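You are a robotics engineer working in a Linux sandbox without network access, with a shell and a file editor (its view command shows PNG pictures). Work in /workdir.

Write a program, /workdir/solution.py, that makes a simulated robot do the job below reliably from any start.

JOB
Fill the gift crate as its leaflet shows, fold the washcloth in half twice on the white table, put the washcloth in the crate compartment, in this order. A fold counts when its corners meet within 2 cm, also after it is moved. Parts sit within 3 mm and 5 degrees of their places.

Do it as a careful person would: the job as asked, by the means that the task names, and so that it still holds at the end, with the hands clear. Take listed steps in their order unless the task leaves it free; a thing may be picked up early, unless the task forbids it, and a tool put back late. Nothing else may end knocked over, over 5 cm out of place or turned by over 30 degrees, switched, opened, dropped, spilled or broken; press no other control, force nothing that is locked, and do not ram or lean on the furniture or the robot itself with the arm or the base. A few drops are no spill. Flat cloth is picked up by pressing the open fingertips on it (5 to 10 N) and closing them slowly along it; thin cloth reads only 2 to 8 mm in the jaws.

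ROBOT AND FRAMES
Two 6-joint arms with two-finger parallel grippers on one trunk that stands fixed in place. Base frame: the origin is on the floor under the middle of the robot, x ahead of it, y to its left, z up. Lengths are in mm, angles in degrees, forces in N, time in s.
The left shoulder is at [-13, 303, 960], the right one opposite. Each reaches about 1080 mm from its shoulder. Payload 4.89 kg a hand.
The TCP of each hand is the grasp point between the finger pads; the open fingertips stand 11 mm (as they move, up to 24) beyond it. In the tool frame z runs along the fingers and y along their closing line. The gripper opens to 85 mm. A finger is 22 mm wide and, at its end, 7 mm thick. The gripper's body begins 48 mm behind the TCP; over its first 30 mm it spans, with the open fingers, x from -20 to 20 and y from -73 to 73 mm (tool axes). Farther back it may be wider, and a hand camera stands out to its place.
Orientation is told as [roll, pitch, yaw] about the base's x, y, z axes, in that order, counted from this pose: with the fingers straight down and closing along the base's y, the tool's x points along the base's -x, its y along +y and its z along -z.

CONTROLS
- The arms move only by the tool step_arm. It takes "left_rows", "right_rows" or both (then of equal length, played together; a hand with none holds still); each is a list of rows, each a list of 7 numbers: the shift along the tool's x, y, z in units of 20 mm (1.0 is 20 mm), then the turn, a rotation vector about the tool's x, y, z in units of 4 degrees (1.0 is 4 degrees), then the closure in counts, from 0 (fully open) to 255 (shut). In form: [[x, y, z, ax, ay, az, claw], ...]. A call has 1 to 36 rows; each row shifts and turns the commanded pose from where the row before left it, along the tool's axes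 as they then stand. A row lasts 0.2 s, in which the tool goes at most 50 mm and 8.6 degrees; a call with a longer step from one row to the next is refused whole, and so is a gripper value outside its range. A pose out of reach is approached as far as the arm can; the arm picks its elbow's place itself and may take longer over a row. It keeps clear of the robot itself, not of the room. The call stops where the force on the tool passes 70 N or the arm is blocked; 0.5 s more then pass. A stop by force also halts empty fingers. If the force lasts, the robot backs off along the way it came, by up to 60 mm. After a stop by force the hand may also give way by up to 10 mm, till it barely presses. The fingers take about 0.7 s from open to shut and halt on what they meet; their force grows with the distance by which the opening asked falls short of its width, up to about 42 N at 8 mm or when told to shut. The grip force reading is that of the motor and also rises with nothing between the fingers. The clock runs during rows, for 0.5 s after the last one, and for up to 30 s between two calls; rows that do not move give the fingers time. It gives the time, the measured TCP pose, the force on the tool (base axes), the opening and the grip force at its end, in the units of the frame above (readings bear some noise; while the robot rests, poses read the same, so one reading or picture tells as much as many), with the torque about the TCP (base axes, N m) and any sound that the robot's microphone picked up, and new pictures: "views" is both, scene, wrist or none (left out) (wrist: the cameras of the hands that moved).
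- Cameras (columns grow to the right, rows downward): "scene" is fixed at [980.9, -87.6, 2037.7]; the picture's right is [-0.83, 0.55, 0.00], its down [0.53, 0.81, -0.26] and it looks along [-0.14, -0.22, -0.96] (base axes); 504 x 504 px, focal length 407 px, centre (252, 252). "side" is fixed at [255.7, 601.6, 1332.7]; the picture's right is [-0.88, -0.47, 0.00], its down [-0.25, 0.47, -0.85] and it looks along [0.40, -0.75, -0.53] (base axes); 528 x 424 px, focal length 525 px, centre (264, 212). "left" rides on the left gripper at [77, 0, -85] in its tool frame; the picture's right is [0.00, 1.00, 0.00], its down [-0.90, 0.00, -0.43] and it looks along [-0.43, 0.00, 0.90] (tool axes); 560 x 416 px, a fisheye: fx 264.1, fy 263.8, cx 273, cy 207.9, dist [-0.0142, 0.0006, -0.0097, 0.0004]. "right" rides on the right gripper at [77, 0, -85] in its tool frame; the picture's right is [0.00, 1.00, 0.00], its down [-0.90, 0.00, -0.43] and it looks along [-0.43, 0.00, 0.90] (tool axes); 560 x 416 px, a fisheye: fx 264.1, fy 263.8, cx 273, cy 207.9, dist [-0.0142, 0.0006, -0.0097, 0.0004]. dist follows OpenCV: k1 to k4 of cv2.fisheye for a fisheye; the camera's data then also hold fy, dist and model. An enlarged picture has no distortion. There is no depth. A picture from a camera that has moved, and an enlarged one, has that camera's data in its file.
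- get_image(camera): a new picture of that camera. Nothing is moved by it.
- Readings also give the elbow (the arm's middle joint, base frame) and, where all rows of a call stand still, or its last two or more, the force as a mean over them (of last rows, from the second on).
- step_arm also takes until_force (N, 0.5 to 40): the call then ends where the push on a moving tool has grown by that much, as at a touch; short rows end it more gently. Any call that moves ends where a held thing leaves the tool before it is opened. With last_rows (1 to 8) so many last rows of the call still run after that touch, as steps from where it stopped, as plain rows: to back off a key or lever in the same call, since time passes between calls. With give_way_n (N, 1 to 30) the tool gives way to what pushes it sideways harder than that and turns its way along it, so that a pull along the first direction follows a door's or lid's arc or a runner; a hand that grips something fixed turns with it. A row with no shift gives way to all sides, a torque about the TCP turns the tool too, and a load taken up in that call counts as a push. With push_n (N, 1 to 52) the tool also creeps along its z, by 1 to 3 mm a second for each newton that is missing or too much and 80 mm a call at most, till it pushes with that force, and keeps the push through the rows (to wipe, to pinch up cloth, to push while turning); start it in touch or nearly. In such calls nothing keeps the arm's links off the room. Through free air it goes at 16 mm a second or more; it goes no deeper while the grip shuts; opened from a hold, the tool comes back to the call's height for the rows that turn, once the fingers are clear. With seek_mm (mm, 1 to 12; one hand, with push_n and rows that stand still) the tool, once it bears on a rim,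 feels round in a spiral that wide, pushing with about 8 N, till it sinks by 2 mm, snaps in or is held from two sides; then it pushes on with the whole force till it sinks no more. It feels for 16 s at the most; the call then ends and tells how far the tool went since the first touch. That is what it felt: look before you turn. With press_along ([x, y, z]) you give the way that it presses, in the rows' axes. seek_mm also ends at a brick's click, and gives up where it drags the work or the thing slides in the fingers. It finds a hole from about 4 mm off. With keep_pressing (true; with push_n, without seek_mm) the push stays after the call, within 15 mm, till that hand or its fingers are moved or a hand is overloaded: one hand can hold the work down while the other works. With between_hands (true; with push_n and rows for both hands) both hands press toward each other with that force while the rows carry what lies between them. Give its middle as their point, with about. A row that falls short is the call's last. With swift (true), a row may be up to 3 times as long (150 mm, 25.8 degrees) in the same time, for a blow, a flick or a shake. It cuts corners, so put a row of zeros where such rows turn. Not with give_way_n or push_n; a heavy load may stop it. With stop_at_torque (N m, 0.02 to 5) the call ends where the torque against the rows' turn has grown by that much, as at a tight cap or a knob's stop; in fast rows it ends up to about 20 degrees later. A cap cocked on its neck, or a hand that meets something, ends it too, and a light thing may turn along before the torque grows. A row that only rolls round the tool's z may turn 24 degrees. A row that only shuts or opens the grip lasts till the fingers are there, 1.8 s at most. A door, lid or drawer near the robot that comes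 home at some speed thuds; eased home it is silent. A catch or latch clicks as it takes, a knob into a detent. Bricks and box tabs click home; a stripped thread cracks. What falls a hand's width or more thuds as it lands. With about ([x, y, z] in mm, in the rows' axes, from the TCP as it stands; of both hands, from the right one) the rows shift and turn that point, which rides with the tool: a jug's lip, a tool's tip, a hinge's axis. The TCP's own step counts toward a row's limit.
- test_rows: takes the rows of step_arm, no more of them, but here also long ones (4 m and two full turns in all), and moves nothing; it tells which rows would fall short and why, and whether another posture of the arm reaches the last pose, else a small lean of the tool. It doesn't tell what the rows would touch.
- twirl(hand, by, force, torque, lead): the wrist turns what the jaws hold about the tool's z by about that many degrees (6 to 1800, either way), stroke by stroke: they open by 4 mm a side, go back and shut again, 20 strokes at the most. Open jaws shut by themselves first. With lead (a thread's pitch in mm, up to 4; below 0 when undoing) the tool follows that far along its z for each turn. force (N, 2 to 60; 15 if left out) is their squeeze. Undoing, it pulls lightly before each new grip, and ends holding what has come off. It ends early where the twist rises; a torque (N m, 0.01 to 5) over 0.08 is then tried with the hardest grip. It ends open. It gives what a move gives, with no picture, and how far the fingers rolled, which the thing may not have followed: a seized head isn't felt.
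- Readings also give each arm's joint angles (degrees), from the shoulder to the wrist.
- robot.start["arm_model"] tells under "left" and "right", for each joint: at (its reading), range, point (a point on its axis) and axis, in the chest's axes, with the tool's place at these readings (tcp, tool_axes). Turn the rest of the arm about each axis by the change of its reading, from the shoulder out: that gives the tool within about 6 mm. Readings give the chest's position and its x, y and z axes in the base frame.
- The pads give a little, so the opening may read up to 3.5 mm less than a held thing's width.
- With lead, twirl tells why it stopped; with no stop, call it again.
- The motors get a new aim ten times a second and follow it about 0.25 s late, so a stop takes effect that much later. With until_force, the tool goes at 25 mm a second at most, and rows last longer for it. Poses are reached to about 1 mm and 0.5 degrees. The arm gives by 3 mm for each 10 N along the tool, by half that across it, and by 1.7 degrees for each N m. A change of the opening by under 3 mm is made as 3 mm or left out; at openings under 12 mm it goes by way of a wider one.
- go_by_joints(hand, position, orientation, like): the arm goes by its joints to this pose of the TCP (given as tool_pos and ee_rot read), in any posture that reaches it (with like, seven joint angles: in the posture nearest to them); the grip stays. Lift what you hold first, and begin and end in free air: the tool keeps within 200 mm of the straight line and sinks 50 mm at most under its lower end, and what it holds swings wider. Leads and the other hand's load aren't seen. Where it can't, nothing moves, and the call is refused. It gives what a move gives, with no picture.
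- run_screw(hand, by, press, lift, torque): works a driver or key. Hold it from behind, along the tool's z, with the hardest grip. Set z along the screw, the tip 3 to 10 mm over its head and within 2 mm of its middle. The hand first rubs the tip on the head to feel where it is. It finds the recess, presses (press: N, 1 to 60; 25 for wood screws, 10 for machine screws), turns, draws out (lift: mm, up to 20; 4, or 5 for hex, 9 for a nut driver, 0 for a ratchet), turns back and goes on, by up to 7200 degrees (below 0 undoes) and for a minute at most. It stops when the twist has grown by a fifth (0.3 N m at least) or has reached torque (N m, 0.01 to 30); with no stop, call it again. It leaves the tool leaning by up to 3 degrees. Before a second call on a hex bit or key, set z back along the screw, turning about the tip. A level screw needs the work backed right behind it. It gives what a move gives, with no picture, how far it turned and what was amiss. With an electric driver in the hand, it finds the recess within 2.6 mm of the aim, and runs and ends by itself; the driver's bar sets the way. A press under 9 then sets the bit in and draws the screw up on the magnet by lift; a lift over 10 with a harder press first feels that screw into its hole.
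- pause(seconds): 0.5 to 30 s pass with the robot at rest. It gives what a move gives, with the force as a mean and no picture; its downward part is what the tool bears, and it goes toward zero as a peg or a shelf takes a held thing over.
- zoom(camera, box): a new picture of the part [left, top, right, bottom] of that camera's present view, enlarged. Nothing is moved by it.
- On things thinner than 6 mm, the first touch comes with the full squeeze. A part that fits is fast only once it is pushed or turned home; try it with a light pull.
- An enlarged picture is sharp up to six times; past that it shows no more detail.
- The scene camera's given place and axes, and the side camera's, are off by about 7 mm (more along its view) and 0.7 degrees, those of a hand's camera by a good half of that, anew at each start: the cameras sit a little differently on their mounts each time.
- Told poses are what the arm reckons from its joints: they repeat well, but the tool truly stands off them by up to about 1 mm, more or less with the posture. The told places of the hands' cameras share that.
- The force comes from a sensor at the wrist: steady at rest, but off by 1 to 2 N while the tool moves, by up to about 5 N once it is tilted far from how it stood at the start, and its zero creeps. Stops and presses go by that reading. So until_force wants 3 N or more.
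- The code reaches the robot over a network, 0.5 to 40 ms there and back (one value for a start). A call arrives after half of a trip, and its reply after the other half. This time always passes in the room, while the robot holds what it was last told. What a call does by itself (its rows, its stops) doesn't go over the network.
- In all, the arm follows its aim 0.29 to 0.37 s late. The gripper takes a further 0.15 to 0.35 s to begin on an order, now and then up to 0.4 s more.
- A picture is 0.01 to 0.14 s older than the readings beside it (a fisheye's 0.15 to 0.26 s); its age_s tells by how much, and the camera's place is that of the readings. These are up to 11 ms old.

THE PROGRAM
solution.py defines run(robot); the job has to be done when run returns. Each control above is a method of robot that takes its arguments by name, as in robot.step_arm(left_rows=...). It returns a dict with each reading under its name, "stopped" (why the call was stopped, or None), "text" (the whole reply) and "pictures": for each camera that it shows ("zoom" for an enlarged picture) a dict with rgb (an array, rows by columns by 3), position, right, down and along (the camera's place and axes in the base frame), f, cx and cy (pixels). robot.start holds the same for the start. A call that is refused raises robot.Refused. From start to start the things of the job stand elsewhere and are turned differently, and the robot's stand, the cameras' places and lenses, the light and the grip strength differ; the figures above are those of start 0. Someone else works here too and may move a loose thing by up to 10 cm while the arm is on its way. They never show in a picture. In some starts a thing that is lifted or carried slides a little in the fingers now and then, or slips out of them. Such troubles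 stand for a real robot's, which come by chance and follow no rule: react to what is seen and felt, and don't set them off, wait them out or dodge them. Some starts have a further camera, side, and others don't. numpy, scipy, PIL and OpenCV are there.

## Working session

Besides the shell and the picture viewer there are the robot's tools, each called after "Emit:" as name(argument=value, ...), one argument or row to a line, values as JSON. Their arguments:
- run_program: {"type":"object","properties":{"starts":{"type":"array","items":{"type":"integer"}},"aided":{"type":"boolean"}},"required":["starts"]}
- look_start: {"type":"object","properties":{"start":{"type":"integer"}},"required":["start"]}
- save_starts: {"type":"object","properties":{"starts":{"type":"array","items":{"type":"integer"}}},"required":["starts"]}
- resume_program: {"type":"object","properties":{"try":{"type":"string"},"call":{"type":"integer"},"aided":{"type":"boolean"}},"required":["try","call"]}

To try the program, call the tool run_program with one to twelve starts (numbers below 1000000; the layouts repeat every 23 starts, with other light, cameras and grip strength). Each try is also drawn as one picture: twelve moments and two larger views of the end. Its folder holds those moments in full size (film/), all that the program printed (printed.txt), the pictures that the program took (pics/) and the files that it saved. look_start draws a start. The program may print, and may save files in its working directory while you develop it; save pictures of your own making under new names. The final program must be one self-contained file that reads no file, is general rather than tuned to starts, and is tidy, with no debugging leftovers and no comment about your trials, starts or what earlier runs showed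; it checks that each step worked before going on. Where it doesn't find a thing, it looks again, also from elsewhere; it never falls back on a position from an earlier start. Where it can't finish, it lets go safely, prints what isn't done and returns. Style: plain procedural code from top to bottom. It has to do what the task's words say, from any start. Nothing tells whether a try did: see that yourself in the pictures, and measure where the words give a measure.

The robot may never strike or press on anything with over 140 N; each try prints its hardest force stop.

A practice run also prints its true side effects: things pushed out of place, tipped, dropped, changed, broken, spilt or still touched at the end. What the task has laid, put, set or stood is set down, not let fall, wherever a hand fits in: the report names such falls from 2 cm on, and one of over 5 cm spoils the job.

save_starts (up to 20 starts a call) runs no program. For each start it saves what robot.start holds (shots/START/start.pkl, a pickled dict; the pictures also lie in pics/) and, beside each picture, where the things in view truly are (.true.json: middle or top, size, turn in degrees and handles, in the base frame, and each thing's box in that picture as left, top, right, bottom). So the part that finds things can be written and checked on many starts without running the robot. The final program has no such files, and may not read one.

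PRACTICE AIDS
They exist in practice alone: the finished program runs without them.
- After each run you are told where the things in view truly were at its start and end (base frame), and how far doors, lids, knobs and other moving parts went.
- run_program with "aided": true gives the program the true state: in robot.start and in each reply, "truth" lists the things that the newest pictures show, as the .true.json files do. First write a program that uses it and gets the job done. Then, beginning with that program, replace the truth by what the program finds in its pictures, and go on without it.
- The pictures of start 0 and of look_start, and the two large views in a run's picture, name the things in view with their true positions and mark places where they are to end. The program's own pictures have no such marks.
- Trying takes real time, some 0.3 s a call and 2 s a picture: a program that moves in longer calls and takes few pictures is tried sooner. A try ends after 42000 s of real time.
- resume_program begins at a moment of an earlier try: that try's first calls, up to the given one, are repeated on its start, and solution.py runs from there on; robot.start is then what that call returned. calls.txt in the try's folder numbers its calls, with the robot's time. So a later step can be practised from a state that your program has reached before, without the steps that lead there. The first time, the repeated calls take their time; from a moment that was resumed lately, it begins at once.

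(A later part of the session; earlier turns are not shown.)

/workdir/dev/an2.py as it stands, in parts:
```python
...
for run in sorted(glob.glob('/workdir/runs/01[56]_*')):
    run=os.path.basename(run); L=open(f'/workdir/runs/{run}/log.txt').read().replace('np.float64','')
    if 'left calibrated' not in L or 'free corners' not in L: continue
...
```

```bash
cd /workdir/dev; for k in 73 79; do echo == $k; sed 's/np.float64//g; s/array//g' ../runs/018_start$k/log.txt | grep -vE "move \[|look|grip |spot |front|calibrated|close |lowered" | awk '/track crate/{c=$4" "$5" "$6" "$7; if(substr(c,1,4)==p) next; p=substr(c,1,4)} {print}' | tr -s ' ' | cut -c1-150 | head -48; done
```

```text
== 73
0.0 DROPS {np.str_('jar'): 0.9918364304882115, np.str_('soap'): 0.5709401867664696}
1.5 crate scene [ 860.4 -252.3] -0.12488644679617485 [(0.8184019370460048), (0.5230024213075061)]
3.6 crate right [ 876. -267.2] -0.18942125736934878 [(0.8712121212121212), (0.5163727959697733)]
31.7 track crate [ 874.7 -266.3] 0.35 q 1.00 true [875.0, -267.0, 757.0] -90.0
31.7 located dish [931.5 -87.9 756.2] lean 42 q 0.45 ERR [ 265.5 -114.9 6.2] 76.9 tilt 0
56.4 located dish [665.9 28.2 750. ] lean 0 q 0.85 ERR [-0.1 1.2 0. ] 0.3 tilt 0
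56.4 PLAN dish (([665.9, 28.2, 768.7, 88.3, 0. , -0. ]), ([ 835.2, -340.6, 780.7, -89.6, 0. , -0. ]), 56, True)
111.0 located dish [ 834.5 -338.8 762.7] lean 0 q 0.95 ERR [-0.5 1.2 0.7] 0.6 tilt 0
111.0 SEATED dish [0.9 0.1 0.7] 0.3
111.0 PLAN soap (([ 706.9, -217.5, 770.6, -60.9, 0. , -0. ]), ([ 834.5, -338.8, 796.6, -89.4, 0. , -0. ]), 45, True)
141.2 located soap [ 714.5 -306.5 752.5] lean 0 q 0.93 ERR [0.5 1.5 0.5] 1.3 tilt 0
141.2 PLAN soap (([ 714.5, -306.5, 764.4, 29.3, 0. , -0. ]), ([ 834.5, -338.8, 790.4, 0.6, 0. , -0. ]), 72, True)
164.6 FORCED DROP soap 14 [ 784.6 -325. 812.4 12.7 -0. 0. ]
171.4 fell {'name': 'honey soap', 'centre': [784.0, -325.0, 786.0], 'size': [72.0, 45.0, 25.0], 'yaw': 105.0, 'tilt': 4, 'foot_top_z': [772.0, 801.0]}
184.2 located soap [ 783.7 -324.1 787. ] lean 7 q 0.90 ERR [-0.3 0.9 1. ] -0.6 tilt 4
184.2 PLAN soap (([ 785.8, -323.5, 805. , -75.6, -6.8, 0.1]), ([ 704.2, -285.6, 770.6, -0. , 0. , -0. ]), 45, False)
232.0 located soap [ 705.2 -284.8 752.5] lean 0 q 0.92 ERR [0.2 1.2 0.5] -0.1 tilt 0
232.0 PLAN soap (([ 705.2, -284.8, 770.6, -0.1, 0. , -0. ]), ([ 834.4, -338.9, 796.6, -89.5, 0. , -0. ]), 45, True)
280.3 located soap [ 833.6 -339.1 779. ] lean 0 q 0.93 ERR [-0.4 0.9 1. ] 0.1 tilt 0
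280.3 SEATED soap [-0.4 0.7 0.5] 0.5
280.3 PLAN jar (([ 691.5, -527.8, 784.1, -56.1, -0. , 45. ]), ([ 914.2, -325.2, 796.1, 0.3, 0. , 45. ]), 42, True)
305.4 FORCED DROP jar 24 [ 914.2 -325.2 826.1 0.3 0. 45. ]
314.1 fell {'name': 'bath salts jar', 'centre': [920.0, -327.0, 780.0], 'size': [42.0, 42.0, 56.0], 'yaw': -110.0, 'tilt': 0, 'foot_top_z': [752.0, 80
326.2 located jar [ 920.3 -325.6 780.9] lean 0 q 0.76 ERR [0.3 1.4 0.9] tilt 0
326.2 SEATED jar [ 0.1 -0. 0.9] 0
326.2 PLAN tablet (([ 708. , -443.4, 772.2, -37.9, 0. , 15. ]), ([ 918.7, -394.2, 784.2, -59.7, 0. , 15. ]), 48, True)
376.0 located tablet [ 920.9 -397.9 764.7] lean 0 q 0.94 ERR [-0.1 1.1 0.7] tilt 0
376.0 SEATED tablet [-0.1 -0.3 0.7] 0
376.0 PLAN vial (([ 654.5, -351.2, 786.8, -5.9, 0. , 15. ]), ([ 834.7, -411.8, 798.8, -89.7, 0. , 15. ]), 26, True)
444.9 FELT 3.5 above 2.9
457.6 track crate [ 884.5 -272.1] 2.73 q 0.21 true [925.0, -270.0, 757.0] -79.0
457.6 crate scene [ 910. -256.3] 11.29123462851915 [(0.6929577464788732), (0.45569620253164556)]
461.2 crate right [ 925. -268.2] 11.69279530811949 [(0.803680981595092), (0.5427872860635696)]
461.2 located vial [ 838. -408.2 772. ] lean 0 q 0.81 ERR [-0. 0.8 0. ] tilt 0
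461.2 PLAN vial (([ 840.6, -407.7, 786.8, 10.7, 0. , -15. ]), ([ 915.3, -418.7, 798.8, 101.7, 0. , -15. ]), 26, True)
491.3 track crate [ 923.4 -268.5] 11.74 q 0.87 true [925.0, -270.0, 757.0] -79.0
502.5 FELT 0.5 above -0.2
517.9 located vial [ 914.6 -422. 785.7] lean 0 q 0.75 ERR [0.6 1. 1.7] tilt 0
517.9 SEATED vial [-1.2 -1.3 1.7] 0
541.3 located soap [ 896.9 -347.5 779.6] lean 0 q 0.93 ERR [-1.1 1.5 1.6] 0.9 tilt 0
541.3 SEATED soap [0. 1.3 1.1] 0.3
564.1 located jar [ 979.8 -318.1 780.8] lean 0 q 0.73 ERR [-0.2 0.9 0.8] tilt 0
564.1 SEATED jar [0.3 0.7 0.8] 0
587.3 located tablet [ 993.8 -388.9 764.5] lean 0 q 0.94 ERR [-0.2 1.1 0.5] tilt 0
587.3 SEATED tablet [-0.1 0.3 0.5] 0
== 79
0.0 DROPS {np.str_('vial'): 0.9576947447012039, np.str_('dish'): 0.46966060853473335}
1.7 crate scene [ 876. -372.7] 0.6895543878441603 [(0.8038740920096852), (0.5157384987893463)]
5.1 crate right [ 877.3 -369.6] -0.26688643663337425 [(0.974937343358396), (0.5714285714285714)]
35.1 track crate [ 875.4 -367.6] 0.11 q 0.97 true [875.0, -367.0, 757.0] -90.0
35.1 located dish [ 932.9 -209.6 749.5] lean 36 q 0.48 ERR [185.9 -90.6 -0.5] -70.5 tilt 0
59.2 located dish [ 746.9 -120.1 750. ] lean 0 q 0.87 ERR [-0.1 -1.1 0. ] -0.3 tilt 0
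59.2 PLAN dish (([ 746.9, -120.1, 768.7, 69.7, 0. , -0. ]), ([ 835.5, -441.7, 780.7, -89.9, 0. , -0. ]), 56, True)
81.8 FORCED DROP dish 11 [ 787.6 -266.7 816.9 -3.4 0.1 0.1]
87.8 fell {'name': 'bamboo soap dish', 'centre': [801.0, -268.0, 775.0], 'size': [90.0, 56.0, 20.0], 'yaw': 0.0, 'tilt': 27, 'foot_top_z': [746.0, 805
99.4 located dish [ 800.3 -268.6 775.7] lean 27 q 0.86 ERR [-0.7 -0.6 0.7] -0.1 tilt 27
99.4 PLAN dish (([ 806.1, -268.4, 796.2, 0.2, -0.5, -12.3]), ([ 701. , -207.2, 770.9, -0. , 0. , 15. ]), 56, False)
146.2 located dish [ 705.3 -207.6 750. ] lean 0 q 0.92 ERR [ 0.3 -0.6 0. ] 0.1 tilt 0
146.2 PLAN dish (([ 705.3, -207.6, 768.7, 0.1, 0. , -0. ]), ([ 835.4, -441.3, 780.7, -89.9, 0. , -0. ]), 56, True)
183.8 FELT 0.0 above 0.8
195.3 located dish [ 833.7 -443.6 762.8] lean 0 q 0.95 ERR [-0.3 -0.6 0.8] -0.2 tilt 0
195.3 SEATED dish [-0.8 0.8 0.8] 0.4
195.3 PLAN soap (([ 697.6, -324.1, 770.6, 62.4, 0. , -0. ]), ([ 833.7, -443.6, 796.6, -89.2, 0. , -0. ]), 45, True)
242.1 located soap [ 833.7 -444.6 779.1] lean 0 q 0.94 ERR [-0.3 -0.6 1.1] 0.6 tilt 0
242.1 SEATED soap [-0.9 -0.1 0.6] -0.2
242.1 PLAN jar (([ 712.7, -659.6, 784.1, -72.5, 0. , 45. ]), ([ 914.2, -428.3, 796.1, 0.4, 0. , 45. ]), 42, True)
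270.4 located jar [ 714.2 -664.3 768. ] lean 0 q 0.81 ERR [ 1.2 -1.3 0. ] tilt 0
270.4 PLAN jar (([ 716. , -658.4, 784.1, 73.2, 0. , -45. ]), ([ 920.3, -422.2, 796.1, 90.4, 0. , -45. ]), 42, True)
301.4 track crate [ 881.4 -363.2] -1.84 q 0.28 true [881.0, -338.0, 757.0] -91.0
336.2 FELT 3.5 above 33.8
351.0 located jar [ 924.1 -440.6 788.3] lean 0 q 0.80 ERR [ 0.1 -0.6 1.3] tilt 0
351.0 PLAN jar (([ 924.1, -440.6, 807. , -2.8, 0. , -0. ]), ([ 926.2, -424.5, 798.6, -1. , 0. , -0. ]), 42, True)
415.8 FELT 3.5 above 22.6
428.6 located jar [ 929.2 -426.1 788.1] lean 0 q 0.80 ERR [ 0.2 -0.1 1.1] tilt 0
428.6 PLAN jar (([ 929.2, -426.1, 806.7, -7.4, 0. , -0. ]), ([ 926.4, -425.5, 798.6, -0.9, 0. , -0. ]), 42, True)
494.1 FELT 3.5 above 7.9
505.4 located jar [ 932.2 -425.5 787.8] lean 0 q 0.77 ERR [ 1.2 -0.5 0.8] tilt 0
505.4 PLAN jar (([ 932.2, -425.5, 806.5, -1.3, 0. , -0. ]), ([ 926.5, -426.5, 798.6, -0.9, 0. , -0. ]), 42, True)
571.8 FELT 3.5 above 7.6
584.0 located jar [ 930.8 -427.7 788.5] lean 0 q 0.75 ERR [ 0.8 -0.7 1.5] tilt 0
584.0 PLAN jar (([ 930.8, -427.7, 807.2, 7.4, 0. , -0. ]), ([ 926.2, -426.8, 798.6, -1. , 0. , -0. ]), 42, True)
652.6 FELT 3.5 above 8.4
664.6 located jar [ 931.3 -429. 788.2] lean 0 q 0.75 ERR [ 0.3 -0. 1.2] tilt 0
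664.6 PLAN jar (([ 931.3, -429. , 806.9, 7.3, 0. , -0. ]), ([ 926.3, -427.5, 798.6, -0.9, 0. , -0. ]), 42, True)
733.8 FELT 3.5 above 9.1
745.0 located jar [ 931.8 -429.1 788. ] lean 0 q 0.75 ERR [ 0.8 -0.1 1. ] tilt 0
745.0 PLAN jar (([ 931.8, -429.1, 806.6, 0. , 0. , -0. ]), ([ 926.3, -426.9, 798.6, -0.9, 0. , -0. ]), 42, True)
814.2 FELT 3.5 above 7.9
825.2 located jar [ 931. -428.2 787.9] lean 0 q 0.77 ERR [ 1. -0.2 0.9] tilt 0
825.2 PLAN jar (([ 931. , -428.2, 806.6, 1. , 0. , -0. ]), ([ 926.2, -426.8, 798.6, -0.9, 0. , -0. ]), 42, True)
893.1 FELT 3.5 above 8.1
904.3 located jar [ 930.8 -429.1 788.5] lean 0 q 0.75 ERR [ 0.8 -0.1 1.5] tilt 0
904.3 PLAN jar (([ 930.8, -429.1, 807.1, -5.2, 0. , -0. ]), ([ 926.3, -428.1, 798.6, -0.9, 0. , -0. ]), 42, True)
974.0 FELT 3.5 above 8.4
```

```bash
cd /workdir/dev; ls; ls p; cat mk.sh; cat p/a_head.py p/b_geom.py p/c_move.py
```

```text
an1.py
an2.py
bench.py
drops.py
e1.py
e2.py
e3.py
e4.py
e5.py
e6.py
ed.py
lib0.py
lib1.py
mk.sh
mont.py
off.py
p
p_017
sh.sh
vis.py
x1.py
x2.py
x3.py
x4.py
x5.py
a_head.py
b_geom.py
c_move.py
d_see.py
dbg.py
dbg2.py
e_fit.py
f_plan.py
g_parts.py
h_clothsee.py
i_cloth.py
#!/bin/bash
cd /workdir/dev; cat p/a_head.py p/dbg.py p/[b-y]_*.py p/dbg2.py $1 > ../solution.py; python3 -m py_compile ../solution.py; date
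"""Fills the gift crate, folds the washcloth twice and lays it into the crate's compartment.

A hand's pose is [x, y, z, yaw, roll, tilt]: the TCP, the heading across the closing line, and the leans about that
heading and about the closing line. A thing's pose is a 4 x 4 matrix with its origin in the middle of its foot.
"""
import cv2
import numpy as np
from scipy.ndimage import gaussian_filter1d, maximum_filter1d
from scipy.spatial.transform import Rotation

HANDS = ('left', 'right')
SIDE = {'left': 1, 'right': -1}
UP = np.array([0.0, 0.0, 1.0])
RISE = np.array([0.0, 0.0, 1.0, 0.0, 0.0, 0.0])
DOWN = np.diag([-1.0, 1.0, -1.0])
TABLE = 740.0       # height of the white table
WALL = 322.0        # the room's wall runs this far to the right of the crate's middle
CLOTH = 280.0       # side of the washcloth
STRETCH = 785.0     # longest span from shoulder to wrist that is planned with

# The parts in the leaflet's order: size, height at which each is gripped, and its seat in the crate's axes.
SIZE = {'dish': (90, 56, 20), 'soap': (72, 45, 25), 'jar': (42, 42, 56), 'tablet': (48, 48, 24), 'vial': (26, 26, 64)}
GRIP_AT = {'dish': 15, 'soap': 17, 'jar': 38, 'tablet': 17, 'vial': 37}
SEAT = {'dish': (-40, -74, 12), 'jar': (46, -60, 12), 'tablet': (46, -132, 12), 'vial': (-40, -148, 12)}
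DRUMS = {'jar': ((0, 44, 21), (44, 55.4, 20.7)), 'tablet': ((0, 23.4, 23.8),), 'vial': ((0, 44, 13), (52, 64, 9))}

# The crate's walls, divider, insert and floor: x from, to, y from, to, and height.
CRATE = ((-100, -94, -180, 180, 34), (94, 100, -180, 180, 34), (-100, 100, -180, -174, 34), (-100, 100, 174, 180, 34),
         (-94, 94, -20, -15, 26), (-94, 94, -174, -20, 20), (-94, 94, -15, 174, 6))

# Colours against the white of the table: hue from, to, and least strength.
COLOUR = {'dish': (-62, -25, 0.22), 'soap': (-88, -65, 0.3), 'jar': (50, 95, 0.11), 'tablet': (10, 42, 0.22),
          'vial': (-168, -125, 0.16), 'crate': (-69, -46, 0.15), 'cloth': (160, 195, 0.22)}

chance = np.random.default_rng(0)
aim = {}            # pose that each hand was last sent to
jaws = {}           # commanded opening of each hand
now = {}            # newest readings
mount = {}          # how each camera sits off its told pose
white = {}          # what white looks like to each camera
wood = {}           # how red the crate's wood looks to each camera
table = {}          # where the table's front edge and the wall beside it run
world = {}          # pose of each thing as last seen
seated = {}         # pose, in the crate's axes, of each part that sits in its seat


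# ---------------------------------------------------------------- geometry

def unit(v):
    return v / np.maximum(np.linalg.norm(v, axis=-1, keepdims=True), 1e-9)


def heading(v):
    return np.degrees(np.arctan2(v[1], v[0]))


def toward(angle):
    return np.array([np.cos(np.radians(angle)), np.sin(np.radians(angle)), 0.0])


def wrapped(angle, period=360):
    return (angle + period / 2) % period - period / 2


def placed(position, turn=(0, 0, 0)):
    """The 4 x 4 matrix of a position and a rotation vector in degrees."""
    matrix = np.eye(4)
    matrix[:3, :3] = Rotation.from_rotvec(turn, degrees=True).as_matrix()
    matrix[:3, 3] = position
    return matrix


def carried(matrix, points):
    return np.asarray(points, float) @ matrix[:3, :3].T + matrix[:3, 3]


def frame(pose):
    matrix = placed(pose[:3])
    matrix[:3, :3] = Rotation.from_euler('ZXY', [pose[3], pose[4], -pose[5]], degrees=True).as_matrix() @ DOWN
    return matrix


def pose_of(matrix):
    yaw, roll, pitch = Rotation.from_matrix(matrix[:3, :3] @ DOWN).as_euler('ZXY', degrees=True)
    return np.array([*matrix[:3, 3], yaw, roll, -pitch])


def tip_length(width):
    return np.interp(width, [0, 20, 40, 60, 85], [24, 23.6, 22, 18.5, 11])


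def tip_pose(point, yaw, roll=0, tilt=0, width=0):
    """The pose that has the middle between the fingertips at the point."""
    pose = np.array([*point, yaw, roll, tilt], float)
    pose[:3] -= tip_length(width) * frame(pose)[:3, 2]
    return pose


def hand_points(width):
    """Points on the skin of the fingers, the gripper's body and its camera, in tool axes."""
    tip = tip_length(width)
    fingers = [(x * half, side * (width / 2 + y * thick), tip - back)
               for back, half, thick in ((0, 11, 7), (9, 11, 8), (18, 11, 10), (28, 13, 15), (38, 14, 22), (50, 20, 32))
               for x in (-1, 0, 1) for y in (0, 1) for side in (-1, 1)]
    body = [(x * deep, y * wide, z) for z, deep, wide in ((-48, 20, 66), (-78, 38, 66), (-120, 42, 42))
            for x in (-1, 0, 1) for y in (-1, -0.5, 0, 0.5, 1)]
    camera = [(x, y, z) for x in (55, 100) for y in (-24, 0, 24) for z in (-72, -115)]
    return np.array(fingers + body + camera)


OPEN_HAND = hand_points(70)


def arm_layout(hand, pose):
    """For a pose: the span from shoulder to wrist, the last joint's angle, the gap to the wall, and the forearm's end."""
    tool = frame(pose)
    shoulder = np.array([60.0, 420.0 * SIDE[hand], 960.0])
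    wrist = tool[:3, 3] - 242 * tool[:3, 2]
    swing = heading(wrist - shoulder) + SIDE[hand] * np.degrees(np.arcsin(134 / np.hypot(*(wrist - shoulder)[:2])))
    across = toward(swing + 90)
    forearm = wrist - 100 * unit(np.cross(tool[:3, 2], across)) + SIDE[hand] * 134 * across
    rightmost = min(forearm[1] - 70, wrist[1] - 62, carried(tool, OPEN_HAND)[:, 1].min())
    gap = rightmost - world['crate'][1, 3] + WALL if 'crate' in world else np.inf
    return np.linalg.norm(forearm - shoulder), swing - pose[3], gap, forearm


def reachable(hand, pose):
    span, last_joint, gap, forearm = arm_layout(hand, pose)
    off_table = forearm[2] > TABLE + 110 or forearm[0] < table['front'] - 60
    return span < STRETCH and abs(last_joint) < 165 and gap > 0 and off_table

# ---------------------------------------------------------------- motion

def measured(hand):
    turn = Rotation.from_euler('xyz', now[hand + '_ee_rot'], degrees=True).as_matrix() @ DOWN
    matrix = placed(now[hand + '_tool_pos'])
    matrix[:3, :3] = turn
    return matrix


def here(hand):
    pose = pose_of(measured(hand))
    pose[3] = aim[hand][3] + wrapped(pose[3] - aim[hand][3])
    return pose


def downward(hand):
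    return [float(value) for value in -measured(hand)[2, :3]]


def closure(width):
    return float(np.clip((85 - width) * 3, 0, 255))


def rows_through(hand, poses):
    rows, before = [], measured(hand)
    for pose in poses:
        step = np.linalg.inv(before) @ frame(pose)
        turn = Rotation.from_matrix(step[:3, :3]).as_rotvec(degrees=True)
        rows.append([*map(float, step[:3, 3] / 20), *map(float, turn / 4), closure(jaws[hand])])
        before = frame(pose)
    return rows


def in_bounds(hand, pose):
    """The pose, shifted where need be so that the arm reaches it and stays off the wall."""
    pose = np.array(pose, float)
    for _ in range(3):
        span, _, gap, _ = arm_layout(hand, pose)
        pose[:2] -= max(0, span - STRETCH - 18) * unit(pose[:2] - [60, 420 * SIDE[hand]])
        pose[1] += max(0, -gap)
    return pose


def move(robot, *legs, step=40, width=None, **options):
    """Moves the hands through legs of the form {hand: pose}. Tells whether they got there without a stop."""
    hands = list(legs[0])
    ways = {hand: [here(hand)] for hand in hands}
    for leg in legs:
        begin = {hand: ways[hand][-1] for hand in hands}
        change = np.array([leg[hand] - begin[hand] for hand in hands])
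        count = max(np.linalg.norm(change[:, :3], axis=1).max() / step, np.linalg.norm(change[:, 3:], axis=1).max() / 7)
        count = max(1, int(np.ceil(count)))
        for hand, total in zip(hands, change):
            ways[hand] += [in_bounds(hand, begin[hand] + total * (i + 1) / count) for i in range(count)]
    if width is not None:
        jaws.update({hand: width for hand in hands})
    for first in range(1, len(ways[hands[0]]), 36):
        chunk = {hand: ways[hand][first:first + 36] for hand in hands}
        now.update(robot.step_arm(**{hand + '_rows': rows_through(hand, chunk[hand]) for hand in hands}, **options))
        aim.update({hand: chunk[hand][-1] for hand in hands})
        astray = any(np.linalg.norm(here(hand)[:3] - aim[hand][:3]) > 20 for hand in hands)
        LOG('move', [(h[0], aim[h].round(1).tolist(), (here(h) - aim[h]).round(1).tolist(), now[h + '_force'], now[h + '_moment'], now[h + '_grip_width']) for h in hands], (now['stopped'] or '')[:70], 'ASTRAY' * astray, NOISE())
        if now['stopped'] or astray:
            return False
    return True


def grip(robot, hands, width):
    jaws.update({hand: width for hand in hands})
    now.update(robot.step_arm(**{hand + '_rows': [[0, 0, 0, 0, 0, 0, closure(width)]] * 3 for hand in hands}))
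    LOG('grip', width, [(now[h + '_grip_width'], now[h + '_grip_force'], now[h + '_force']) for h in hands], NOISE())
```

```bash
cd /workdir/dev; cat p/d_see.py p/e_fit.py
```

```text
# ---------------------------------------------------------------- pictures

def view_of(picture, name):
    """A picture with its camera's told pose, its colours and edges, and the state of the hand that took it."""
    view = dict(picture, name=name, told=placed(picture['position']))
    view['told'][:3, :3] = np.transpose([picture['right'], picture['down'], picture['along']])
    if name in HANDS:
        view.update(tool=measured(name), width=now[name + '_grip_width'])
    rgb = cv2.GaussianBlur(picture['rgb'].astype(np.float32), (0, 0), 0.6) + 4
    if name not in white:
        pixels = rgb[::3, ::3][rgb[::3, ::3].max(2) < 250]
        white[name] = np.median(pixels[pixels.min(1) > np.percentile(pixels.min(1), 75)], axis=0)
    rgb /= white[name]
    red, blue = np.log(rgb[..., 0] / rgb[..., 1]), np.log(rgb[..., 2] / rgb[..., 1])
    view.update(hue=np.degrees(np.arctan2(blue, red)), strength=np.hypot(red, blue) * (rgb.max(2) > 0.16))
    view['red'] = cv2.GaussianBlur(red, (0, 0), 1)
    if name not in wood and coloured(view, 'crate').mean() > 0.02:
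        wood[name] = np.median(red[coloured(view, 'crate') > 0])
    root = np.sqrt(rgb)
    view['tones'] = np.dstack([root.mean(2), 2 * (root[..., 0] - root[..., 1]), 2 * (root[..., 2] - root[..., 1])])
    return view


def look(robot, name):
    if name in HANDS:
        robot.pause(seconds=0.5)
    now.update(robot.get_image(camera=name))
    return view_of(now['pictures'][name], name)


def coloured(view, name):
    low, high, least = COLOUR[name]
    mask = ((view['hue'] - low) % 360 < high - low) & (view['strength'] > least)
    if name == 'dish':
        mask &= view['red'] > 1.35 * wood.get(view['name'], 0)
    return mask.astype(np.float32)


def eye(view):
    return view['told'] @ mount.get(view['name'], np.eye(4))


def project(view, points):
    x, y, z = np.moveaxis(carried(np.linalg.inv(eye(view)), points), -1, 0)
    if 'dist' in view:
        radius = np.hypot(x, y) + 1e-9
        angle = np.minimum(np.arctan2(radius, z), 1.4)
        scale = angle * np.polyval([*view['dist'][::-1], 1], angle ** 2) / radius
    else:
        scale = 1 / np.maximum(z, 1)
    return np.stack([view['cx'] + view['f'] * x * scale, view['cy'] + view.get('fy', view['f']) * y * scale], -1)


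def sample(image, pixels):
    flat = pixels.reshape(-1, pixels.shape[-2], 2).astype(np.float32)
    values = cv2.remap(image, flat[..., 0], flat[..., 1], cv2.INTER_LINEAR)
    return values.reshape(pixels.shape[:-1] + image.shape[2:])


def in_sight(view, points):
    """Which points lie inside the picture and not behind the camera's own gripper."""
    pixels = project(view, points)
    height, width = view['rgb'].shape[:2]
    seen = (np.abs(pixels - [width / 2, height / 2]) < [width / 2 - 5, height / 2 - 5]).all(-1)
    if 'dist' in view:
        seen &= np.linalg.norm(pixels - [view['cx'], view['cy']], axis=-1) < view['f']
    if 'tool' in view:
        to_tool = np.linalg.inv(view['tool'])
        origin = carried(to_tool, eye(view)[:3, 3])
        rays = carried(to_tool, points) - origin
        for plane in (12, 0, -12):
            share = (plane - origin[0]) / np.minimum(rays[..., 0], -1e-6)
            y, z = origin[1] + share * rays[..., 1], origin[2] + share * rays[..., 2]
            finger = (np.abs(y) > view['width'] / 2 - 1) & (z < tip_length(view['width']) + 2)
            finger &= np.abs(y) < view['width'] / 2 + 14 + 0.9 * (tip_length(view['width']) - z)
            seen &= ~((share < 1.02) & (finger | (z < -36)))
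    return seen


# ---------------------------------------------------------------- shapes, as edge points with a direction each

def line(a, b, pitch):
    a, b = np.array(a, float), np.array(b, float)
    count = max(2, int(np.linalg.norm(b - a) / pitch))
    points = a + (b - a) * ((np.arange(count) + 0.5) / count)[:, None]
    return np.hstack([points, np.tile(unit(b - a), (count, 1))])


def oblong(x0, x1, y0, y1, z, pitch):
    corners = [(x0, y0, z), (x1, y0, z), (x1, y1, z), (x0, y1, z)]
    return np.vstack([line(corners[i - 1], corners[i], pitch) for i in range(4)])


def ring(x, y, z, radius, pitch):
    count = int(2 * np.pi * radius / pitch)
    angle = 2 * np.pi * np.arange(count) / count
    cos, sin = np.cos(angle), np.sin(angle)
    return np.column_stack([x + radius * cos, y + radius * sin, z + 0 * cos, -sin, cos, 0 * cos])


def box_edges(x, y, height, origin, outline_only):
    """The edges of a box that can be seen from the origin."""
    centre, half = np.array([0, 0, height / 2]), np.array([x, y, height]) / 2
    edges = []
    for i, j, k in ((0, 1, 2), (1, 2, 0), (2, 0, 1)):
        for a in (-1, 1):
            for b in (-1, 1):
                faces = int(a * (origin - centre)[i] > half[i]) + int(b * (origin - centre)[j] > half[j])
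                if faces == 1 or faces == 2 and not outline_only:
                    middle = centre + a * half * np.eye(3)[i] + b * half * np.eye(3)[j]
                    edges.append(line(middle - (half[k] - 2) * np.eye(3)[k], middle + (half[k] - 2) * np.eye(3)[k], 3))
    return np.vstack(edges)


def drum_edges(drums, origin):
    """The edges of stacked cylinders (bottom, top, radius) that can be seen from the origin."""
    edges = []
    distance = np.hypot(*origin[:2])
    for drum in drums:
        bottom, top, radius = drum
        low, high = ring(0, 0, bottom, radius, 2.5), ring(0, 0, top, radius, 2.5)
        near = low[:, :2] @ origin[:2] > radius ** 2
        if drum is drums[-1]:
            shown = near | (origin[2] > top)
        else:
            shown = ~near & (origin[2] > top)
            for z in drums[-1][:2]:
                ray = high[:, :2] + (origin[:2] - high[:, :2]) * (z - top) / max(origin[2] - top, 1)
                shown &= np.hypot(*ray.T) > drums[-1][2] + 1
        edges += [low[near | (bottom == 0 > origin[2])], high[shown]]
        if distance > radius * 1.2:
            for side in (-1, 1):
                foot = radius * toward(heading(origin) + side * np.degrees(np.arccos(radius / distance)))
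                edges.append(line(foot + UP * bottom, foot + UP * top, 2.5 * np.linalg.norm(origin) / distance))
    return np.vstack(edges)


def edges_of(name, origin):
    """A thing's edges in its own axes, as far as they can be seen from the origin."""
    if name in DRUMS:
        return drum_edges(DRUMS[name], origin)
    if name == 'soap':
        return box_edges(70.6, 43.6, 24.2, origin, True)
    if name == 'dish':
        return np.vstack([box_edges(90, 56, 20, origin, False), oblong(-37, 37, -23.5, 23.5, 20, 3)])
    pockets = [ring(*SEAT[part][:2], 20, SIZE[part][0] / 2 + 1, 5) for part in DRUMS]
    return np.vstack([oblong(-100, 100, -180, 180, 34, 9), oblong(-94, 94, -174, 174, 34, 9), oblong(-69, -11, -120, -28, 20, 5),
                      line((-90, -20, 26), (90, -20, 26), 9), line((-90, -15, 26), (90, -15, 26), 9), *pockets])


def skin_of(name, origin):
    """Points on a thing that show its colour to the origin."""
    if name in ('jar', 'vial'):
        points = np.vstack([ring(0, 0, z, SIZE[name][0] / 2, 5) for z in (3, 8, 36, 41)])[:, :3]
        points = points[unit(origin - points) @ UP < 0.985]
        points = points[np.einsum('ij,ij->i', unit(points * [1, 1, 0]), unit(origin - points)) > 0.17]
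        shoulder = ring(0, 0, 46, 12, 3)[:, :3]
        return points if name == 'jar' else np.vstack([points, shoulder[shoulder[:, :2] @ origin[:2] > 0]])
    x, y, height = (200, 360, 20) if name == 'crate' else SIZE[name]
    share = 0.33 if name == 'tablet' else 0.42
    return np.array([(a * x * share, b * y * share, height) for a in np.linspace(-1, 1, 5) for b in np.linspace(-1, 1, 5)])


def finger_edges(width):
    """The outline of both open fingertips as the hand's camera sees it, in tool axes."""
    edges = []
    for side in (-1, 1):
        inner, outer, tip = side * width / 2, side * (width / 2 + 6), tip_length(width)
        edges += [line((11, inner + side, tip), (11, outer, tip), 0.8), line((10, inner, tip), (-10, inner, tip), 1.5),
                  line((-11, inner, tip - 2), (-11, inner, tip - 30), 2)]
    return np.vstack(edges)

# ---------------------------------------------------------------- fitting shapes to pictures

def normals_of(view, edges):
    pixels = project(view, edges[..., :3])
    along = unit(project(view, edges[..., :3] + 0.5 * edges[..., 3:]) - pixels)
    return pixels, along[..., ::-1] * [1, -1]


def nearest_edges(view, edges, reach):
    """Looks across each edge point for the picture's own edge: its normal, where it lies on that, and its weight."""
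    pixels, normals = normals_of(view, edges)
    offsets = np.arange(-reach - 1, reach + 1.01, 0.5)
    across = pixels[:, None] + offsets[:, None] * normals[:, None]
    profile = sum(sample(view['tones'], across + side * normals[:, None, ::-1] * [1, -1]) for side in (-1, 0, 1)) / 3
    slope = np.linalg.norm(profile[:, 2:] - profile[:, :-2], axis=2)
    peaks = (slope[:, 1:-1] >= slope[:, :-2]) & (slope[:, 1:-1] >= slope[:, 2:])
    best = np.argmax(peaks * slope[:, 1:-1] * np.exp(-(offsets[2:-2] / reach) ** 2), axis=1) + 1
    rows = np.arange(len(best))
    before, top, after = slope[rows, best - 1], slope[rows, best], slope[rows, best + 1]
    offset = offsets[1:-1][best] + 0.25 * (after - before) / np.maximum(2 * top - before - after, 1e-6)
    weight = np.clip((top - 0.006) / 0.025, 0, 1) * peaks.any(1)
    return normals, np.einsum('ij,ij->i', normals, pixels) + np.clip(offset, -reach, reach), weight


def moved_edges(pose, edges):
    return np.hstack([carried(pose, edges[:, :3]), edges[:, 3:] @ pose[:3, :3].T])


def adjust(sights, spread, reaches):
    """Finds the unknowns for which sights(unknowns), a list of (view, edges), lie on the pictures' edges.

    Gives the unknowns and the share of the edge points that found their edge.
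    """
    unknowns = np.zeros(len(spread))
    for reach in reaches:
        found = [nearest_edges(view, edges, reach) for view, edges in sights(unknowns)]
        weight = np.concatenate([each[2] for each in found])

        def misses(values):
            return np.concatenate([np.einsum('ij,ij->i', normals, project(view, edges[:, :3])) - offsets
                                   for (view, edges), (normals, offsets, _) in zip(sights(values), found)])

        miss = misses(unknowns)
        slopes = np.transpose([(misses(unknowns + 0.01 * axis) - miss) / 0.01 for axis in np.eye(len(spread))])
        step = np.zeros(len(spread))
        for _ in range(6):
            trust = weight / (1 + ((miss + slopes @ step) / (reach / 4)) ** 2) ** 2
            prior = np.diag(1 / np.square(spread))
            step = -np.linalg.solve(slopes.T * trust @ slopes + prior, slopes.T * trust @ miss + prior @ unknowns)
        unknowns = unknowns + step
    return unknowns, np.mean((np.abs(miss + slopes @ step) < 1) & (weight > 0.3))


def shifted(pose, plane, change):
    """The pose after a shift in the plane's x and y and a turn about its z."""
    return plane @ placed([change[0], change[1], 0], (0, 0, change[2])) @ np.linalg.inv(plane) @ pose


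def solids(apart_from):
    """The crate's pieces and the parts as boxes: the pose of the middle, the half size, and the corners' radius."""
    boxes = [(world['crate'] @ placed([(x0 + x1) / 2, (y0 + y1) / 2, top / 2]), np.array([x1 - x0, y1 - y0, top]) / 2, 0)
             for x0, x1, y0, y1, top in (CRATE if 'crate' in world else ())]
    for name, size in SIZE.items():
        if name in world and name != apart_from:
            boxes.append((world[name] @ placed(UP * size[2] / 2), np.array(size) / 2, size[0] / 2 * (name in DRUMS)))
    return boxes


def visible(view, name, pose):
    """Those edge and skin points of a thing at that pose which nothing hides from the view."""
    origin = eye(view)[:3, 3]
    local = carried(np.linalg.inv(pose), origin)
    edges, skin = edges_of(name, local), skin_of(name, local)
    points = carried(pose, np.vstack([edges[:, :3], skin]))
    seen = in_sight(view, points)
    for middle, half, rounding in solids(name)[len(CRATE) * (name == 'crate'):]:
        start = carried(np.linalg.inv(middle), origin)
        rays = carried(np.linalg.inv(middle), points) - start + 1e-9
        bounds = np.sort([(side * (half - 0.5 - 0.1 * rounding * (1 - UP)) - start) / rays for side in (-1, 1)], axis=0)
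        seen &= bounds[0].max(1) > np.minimum(bounds[1].min(1), 1)
    return edges[seen[:len(edges)]], skin[seen[len(edges):]]


def colour_at(view, name, pixels):
    return sample(coloured(view, name), pixels).mean(-1) if pixels.shape[-2] > 3 else np.full(pixels.shape[:-2], 0.4)


def refine(view, name, pose, plane, spread):
    edges, skin = visible(view, name, pose)
    if len(edges) < 20:
        return pose, 0.0
    change, share = adjust(lambda values: [(view, moved_edges(shifted(pose, plane, values), edges))], spread, (3, 2, 2))
    pose = shifted(pose, plane, change)
    return pose, share * min(1.0, 3 * colour_at(view, name, project(view, carried(pose, skin))))


def fit(view, name, pose, span, turns=(0,), plane=None):
    """Seeks a thing within span (one, or one per axis) of a pose, in a plane that is level if none is given.

    Gives its pose and how well it fits, from 0 to 1.
    """
    span = np.broadcast_to(span, 2)
    plane = placed(pose[:3, 3]) if plane is None else plane
    if 'tensor' not in view:
        across, down = (cv2.Sobel(view['tones'], cv2.CV_32F, *order, scale=0.25) for order in ((1, 0), (0, 1)))
        view['tensor'] = cv2.GaussianBlur(np.dstack([(a * b).sum(2) for a, b in ((across, across), (across, down), (down, down))]), (0, 0), 0.8)
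    pitch = max(span.max() / 24, 1.6 * np.linalg.norm(pose[:3, 3] - eye(view)[:3, 3]) / view['f'])
    shifts = np.stack(np.meshgrid(*[pitch * np.arange(-count, count + 1) for count in span // pitch]), -1).reshape(-1, 2)

    def tracks(points):
        slopes = [(project(view, points + 5 * axis) - project(view, points - 5 * axis)) / 10 for axis in plane[:3, :2].T]
        return project(view, points) + shifts[:, :1, None] * slopes[0] + shifts[:, 1:, None] * slopes[1]

    trials = []
    for turn in turns:
        turned = shifted(pose, plane, (0, 0, turn))
        edges, skin = visible(view, name, turned)
        if len(edges) >= 20:
            edges = moved_edges(turned, edges)[::1 + len(edges) // 160]
            x, y = normals_of(view, edges)[1].T
            slope = (sample(view['tensor'], tracks(edges[:, :3])) * np.column_stack([x * x, 2 * x * y, y * y])).sum(2)
            score = np.tanh(np.sqrt(np.abs(slope)) / 0.05).mean(1) + 0.5 * colour_at(view, name, tracks(carried(turned, skin)))
            trials.append(np.column_stack([score, shifts, np.full(len(score), turn)]))
    trials = np.vstack(trials or [np.zeros((1, 4))])
    spread = (*np.clip(span, 0.01, 3), 2 if len(turns) > 1 else 0.01)
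    fits = [refine(view, name, pose, plane, spread)]
    while len(trials) and len(fits) < 4:
        best = trials[trials[:, 0].argmax(), 1:]
        fits.append(refine(view, name, shifted(pose, plane, best), plane, spread))
        trials = trials[np.linalg.norm(trials[:, 1:3] - best[:2], axis=1) > 2.5 * pitch]
    return max(fits, key=lambda each: each[1])


def plan_view(view, name, middle, half, height, pitch):
    """A level grid round a middle, and how much of the thing's colour the picture shows at each of its points."""
    x, y = np.meshgrid(np.arange(-half[0], half[0], pitch), np.arange(-half[1], half[1], pitch))
    grid = np.stack([middle[0] + x, middle[1] + y, TABLE + height + 0 * x], -1)
    return grid, sample(coloured(view, name), project(view, grid)) * in_sight(view, grid).astype(np.float32)


def note_crate(pose):
    world['crate'] = pose
    world.update({name: pose @ seat for name, seat in seated.items()})


def spot_crate(view):
    """Seeks a patch of the crate's colour and size anywhere on the table. If it is the crate, its pose is kept."""
    grid, share = plan_view(view, 'crate', (850, -250), (360, 600), 25, 5)
    cells = 5 * np.moveaxis(np.mgrid[-48:49, -48:49][::-1], 0, -1)
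    patches = []
    for angle in range(-90, 90, 5):
        beyond = np.maximum(np.abs(cells @ toward(angle)[:2]) - 102, np.abs(cells @ toward(angle + 90)[:2]) - 182)
        score = cv2.filter2D(share, -1, np.float32(beyond < 25) * np.where(beyond < 0, 1, -1.0), borderType=cv2.BORDER_CONSTANT)
        patches.append((score.max(), angle, *grid.reshape(-1, 3)[score.argmax(), :2]))
    _, angle, x, y = max(patches)
    trials = [fit(view, 'crate', placed([x, y, TABLE], (0, 0, angle + turn)), 20, np.arange(-4.5, 5, 1.5)) for turn in (0, 180)]
    pose, quality = max(trials, key=lambda trial: trial[1])
    LOG('crate', view['name'], pose[:2, 3], heading(pose[:, 0]), [t[1] for t in trials])
    if quality > 0.55:
        note_crate(pose)
    return quality > 0.55


def patch_of(view, name):
    """A part's pose on the table as guessed from the fullest patch of its colour and size, or None."""
    radius = 0.6 * SIZE[name][0]
    grid, share = plan_view(view, name, world['crate'][:3, 3] + [-60, 110, 0], (200, 450), min(SIZE[name][2], 40) / 2, 3)
    density = cv2.GaussianBlur(share, (0, 0), radius / 6)
    middle = grid.reshape(-1, 3)[density.argmax(), :2]
    for _ in range(4):
        points = grid[(share > 0.3) & (np.linalg.norm(grid[..., :2] - middle, axis=2) < 1.15 * radius), :2]
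        if len(points) < 3 or density.max() < 0.03:
            return None
        middle = points.mean(0)
    return placed([*middle, TABLE], UP * heading(np.linalg.eigh(np.cov(points.T))[1][:, 1]))


def spot(view, name):
    """Seeks a part that stands on the table. If it is seen, its pose is kept."""
    pose = patch_of(view, name)
    if pose is None:
        return False
    pose, quality = fit(view, name, pose, *((26, (0,)) if name in DRUMS else (12, np.arange(-15, 16, 3))))
    LOG('spot', name, view['name'], pose[:3, 3], round(heading(pose[:, 0]), 1), 'q %.2f' % quality)
    if quality > 0.45:
        world[name] = pose
    return quality > 0.45


def spot_table(view):
    """Notes the table's front edge: the step from the darker floor to the white top. Tells whether it is plain."""
    x, y = np.meshgrid(np.arange(-420.0, -110), np.arange(100.0, 400, 10))
    grid = world['crate'][:3, 3] + np.stack([x, y, 0 * x], -1)
    light, seen = sample(view['tones'], project(view, grid))[..., 0], in_sight(view, grid)
    steps = np.median((light[:, 4:] - light[:, :-4]) * (seen[:, 4:] & seen[:, :-4]), axis=0)
    table['front'] = grid[0, steps.argmax() + 2, 0]
    LOG('front', table['front'] - world['crate'][0, 3], 'step %.2f' % steps.max())
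    return steps.max() > 0.05


def find_fingers(view):
    """Notes roughly how a hand's camera sits on its mount, from where the picture shows the dark, open fingers."""
    points = finger_edges(view['width'])[:, :3]
    inward = np.sign(points) * [0, 1, 0] - UP

    def contrast(shift):
        mount[view['name']] = placed(shift)
        inside, outside = (sample(view['tones'], project(view, carried(view['tool'], points + depth * inward)))[:, 0] for depth in (1.2, -1.2))
        return np.mean(np.tanh(np.log(outside / inside) / 0.4))

    mount[view['name']] = placed(max(np.mgrid[-14:15:2, -14:15:2, -12:13:4].reshape(3, -1).T, key=contrast))
    calibrate(view, [])


def calibrate(first, views, doubt=1.0):
    """Finds how a hand's camera sits on its mount, from the open fingers in the first view and the crate in the others."""
    crate = world['crate']
    shapes = [visible(view, 'crate', crate)[0] for view in views]

    def sights(values):
        edges = [moved_edges(first['tool'], finger_edges(first['width']))]
        edges += [moved_edges(shifted(crate, crate, values[6:]), shape) for shape in shapes]
        undo = np.linalg.inv(placed(values[:3], values[3:6]))
        return [(view, moved_edges(eye(view) @ undo @ np.linalg.inv(eye(view)), each)) for view, each in zip([first, *views], edges)]

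    values, share = adjust(sights, (4, 4, 4, 0.4, 0.4, 0.4, 5 * doubt, 5 * doubt, 2 * doubt), (6, 4, 3, 3, 2, 2, 2))
    mount[first['name']] = mount[first['name']] @ placed(values[:3], values[3:6])
    world['crate'] = shifted(crate, crate, values[6:])
    return share


# ---------------------------------------------------------------- finding a part however it lies

def middle_of(name, pose):
    return carried(pose, UP * SIZE[name][2] / 2)


def nudged(name, pose, change):
    """A part's pose after a shift and a turn about its middle, both in its own axes."""
    middle = placed(UP * SIZE[name][2] / 2)
    return pose @ middle @ placed(change[:3], change[3:]) @ np.linalg.inv(middle)


def colour_centre(views, name):
    """The middle of the space that shows a part's colour in the views, or None."""
    grid = world['crate'][:3, 3] + np.moveaxis(np.mgrid[-270:130:5, -330:560:5, 5:90:5], 0, -1).reshape(80, -1, 3)
    shares = [sample(cv2.GaussianBlur(coloured(view, name), (0, 0), 8), project(view, grid)) * in_sight(view, grid) for view in views]
    share = np.sort(shares, axis=0)[-2:].prod(0) * (0.1 + np.min(shares, axis=0))
    near = (np.linalg.norm(grid - grid.reshape(-1, 3)[share.argmax()], axis=-1) < 50) & (share > 0.3 * share.max())
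    return np.average(grid[near], axis=0, weights=share[near]) if share.max() > 0.001 else None


def likeness(view, name, pose):
    """How well a part at that pose explains the view's patch of colour, and how little but cap and label show beside it."""
    def disc(z, radius):
        return ring(0, 0, z, radius, 4)[:, :3]

    body, cap, foot = 1, 2, 3
    pieces = {body: body_points(name)}
    if name in ('jar', 'vial'):
        (_, shoulder, radius), (neck, top, cap_radius) = DRUMS[name]
        height = carried(np.linalg.inv(pose), eye(view)[:3, 3])[2]
        pieces = {body: np.vstack([disc(0, radius), disc(shoulder, radius), disc(neck, 7)]), cap: np.vstack([disc(neck, cap_radius), disc(top, cap_radius)])}
        if height < neck:
            pieces = {cap: pieces[cap], body: pieces[body], **({foot: disc(0, radius)} if height < 0 else {})}
    drawn = np.zeros(view['patch'].shape, np.uint8)
    for number, piece in pieces.items():
        cv2.fillConvexPoly(drawn, cv2.convexHull(np.int32(project(view, carried(pose, piece)).round())), number)
    colour, plain, drawn = view['patch'][drawn > 0], view['strength'][drawn > 0] < 0.12, drawn[drawn > 0]
    explained = colour[drawn != cap].sum()
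    return explained / (view['patch'].sum() + 1) * (explained + 0.8 * plain[drawn != foot].sum() * (cap in pieces)) / (len(drawn) + 1)


def settle(views, name, pose, reaches):
    """Shifts and turns a part freely till its edges lie on those of the views. Gives its pose and how well it fits."""
    shapes = [(view, visible(view, name, pose)[0]) for view in views]
    shapes = [(view, edges[::1 + len(edges) // 100]) for view, edges in shapes if len(edges) > 20]
    if len(shapes) < 2:
        return pose, 0.0
    values, share = adjust(lambda change: [(view, moved_edges(nudged(name, pose, change), edges)) for view, edges in shapes],
                           (5, 5, 5, 10, 10, 10), reaches)
    pose = nudged(name, pose, values)
    sunk = max(0, -clearance(carried(pose, body_points(name) / 2 + UP * SIZE[name][2] / 4), name) - 4)
    return pose, 0.6 * share + 0.4 * np.mean([likeness(view, name, pose) for view in views]) - sunk / 50


def levelled(name, pose):
    """The same solid with handier axes: foot down if both ends are alike, y level if round, upright if nearly so."""
    if name not in ('jar', 'vial') and pose[2, 2] < 0:
        pose = nudged(name, pose, (0, 0, 0, 180, 0, 0))
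    if name in DRUMS:
        pose = nudged(name, pose, (0, 0, 0, 0, 0, heading(pose[2])))
    if pose[2, 2] > 0 and np.hypot(*pose[2, :2]) * max(SIZE[name][0], 40) < 4.5:
        pose = placed(middle_of(name, pose) - UP * SIZE[name][2] / 2, UP * heading(pose[:, 0]))
        pose[2, 3] = pose[2, 3] if pose[2, 3] > TABLE + 3.5 else TABLE
    return pose


def locate(views, name, expected):
    """Seeks a part in any posture, by refining ever fewer and better guesses. Gives its pose and how well it fits."""
    middle = colour_centre(views, name)
    if middle is None:
        return expected, 0.0
    for view in views:
        radius = 0.9 * max(SIZE[name]) * view['f'] / np.linalg.norm(eye(view)[:3, 3] - middle)
        view['patch'] = coloured(view, name) * cv2.circle(np.zeros(view['hue'].shape), np.int32(project(view, middle)), int(radius), 1, -1)
    upright = placed(middle - UP * SIZE[name][2] / 2)
    guesses = [expected] * 3 + [nudged(name, upright @ placed((0, 0, 0), UP * yaw), (0, 0, 0, *lean))
                                for yaw in range(0, 360, 20) for lean in ((0, 0, 0), (90, 0, 0), (0, 90, 0), (0, 180, 0))]
    for keep in (30, 24, 16, 10, 6):
        starts = [nudged(name, pose, chance.normal(0, spread * np.array([*SIZE[name], 90, 90, 40])))
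                  for pose in guesses for spread in (0, 0.1, 0.15, 0.2)]
        starts += [nudged(name, pose, (0, 0, shift, 180, 0, 0)) for pose in guesses[:4] for shift in (0, -12)]
        guesses = []
        for pose, _ in sorted((settle(views, name, pose, (7, 4, 3, 2)) for pose in starts), key=lambda trial: -trial[1]):
            if len(guesses) < keep and all(np.abs(pose - other).max() > 3 for other in guesses):
                guesses.append(pose)
    pose, quality = settle(views, name, guesses[0], (2, 2))
    return levelled(name, pose), quality
```

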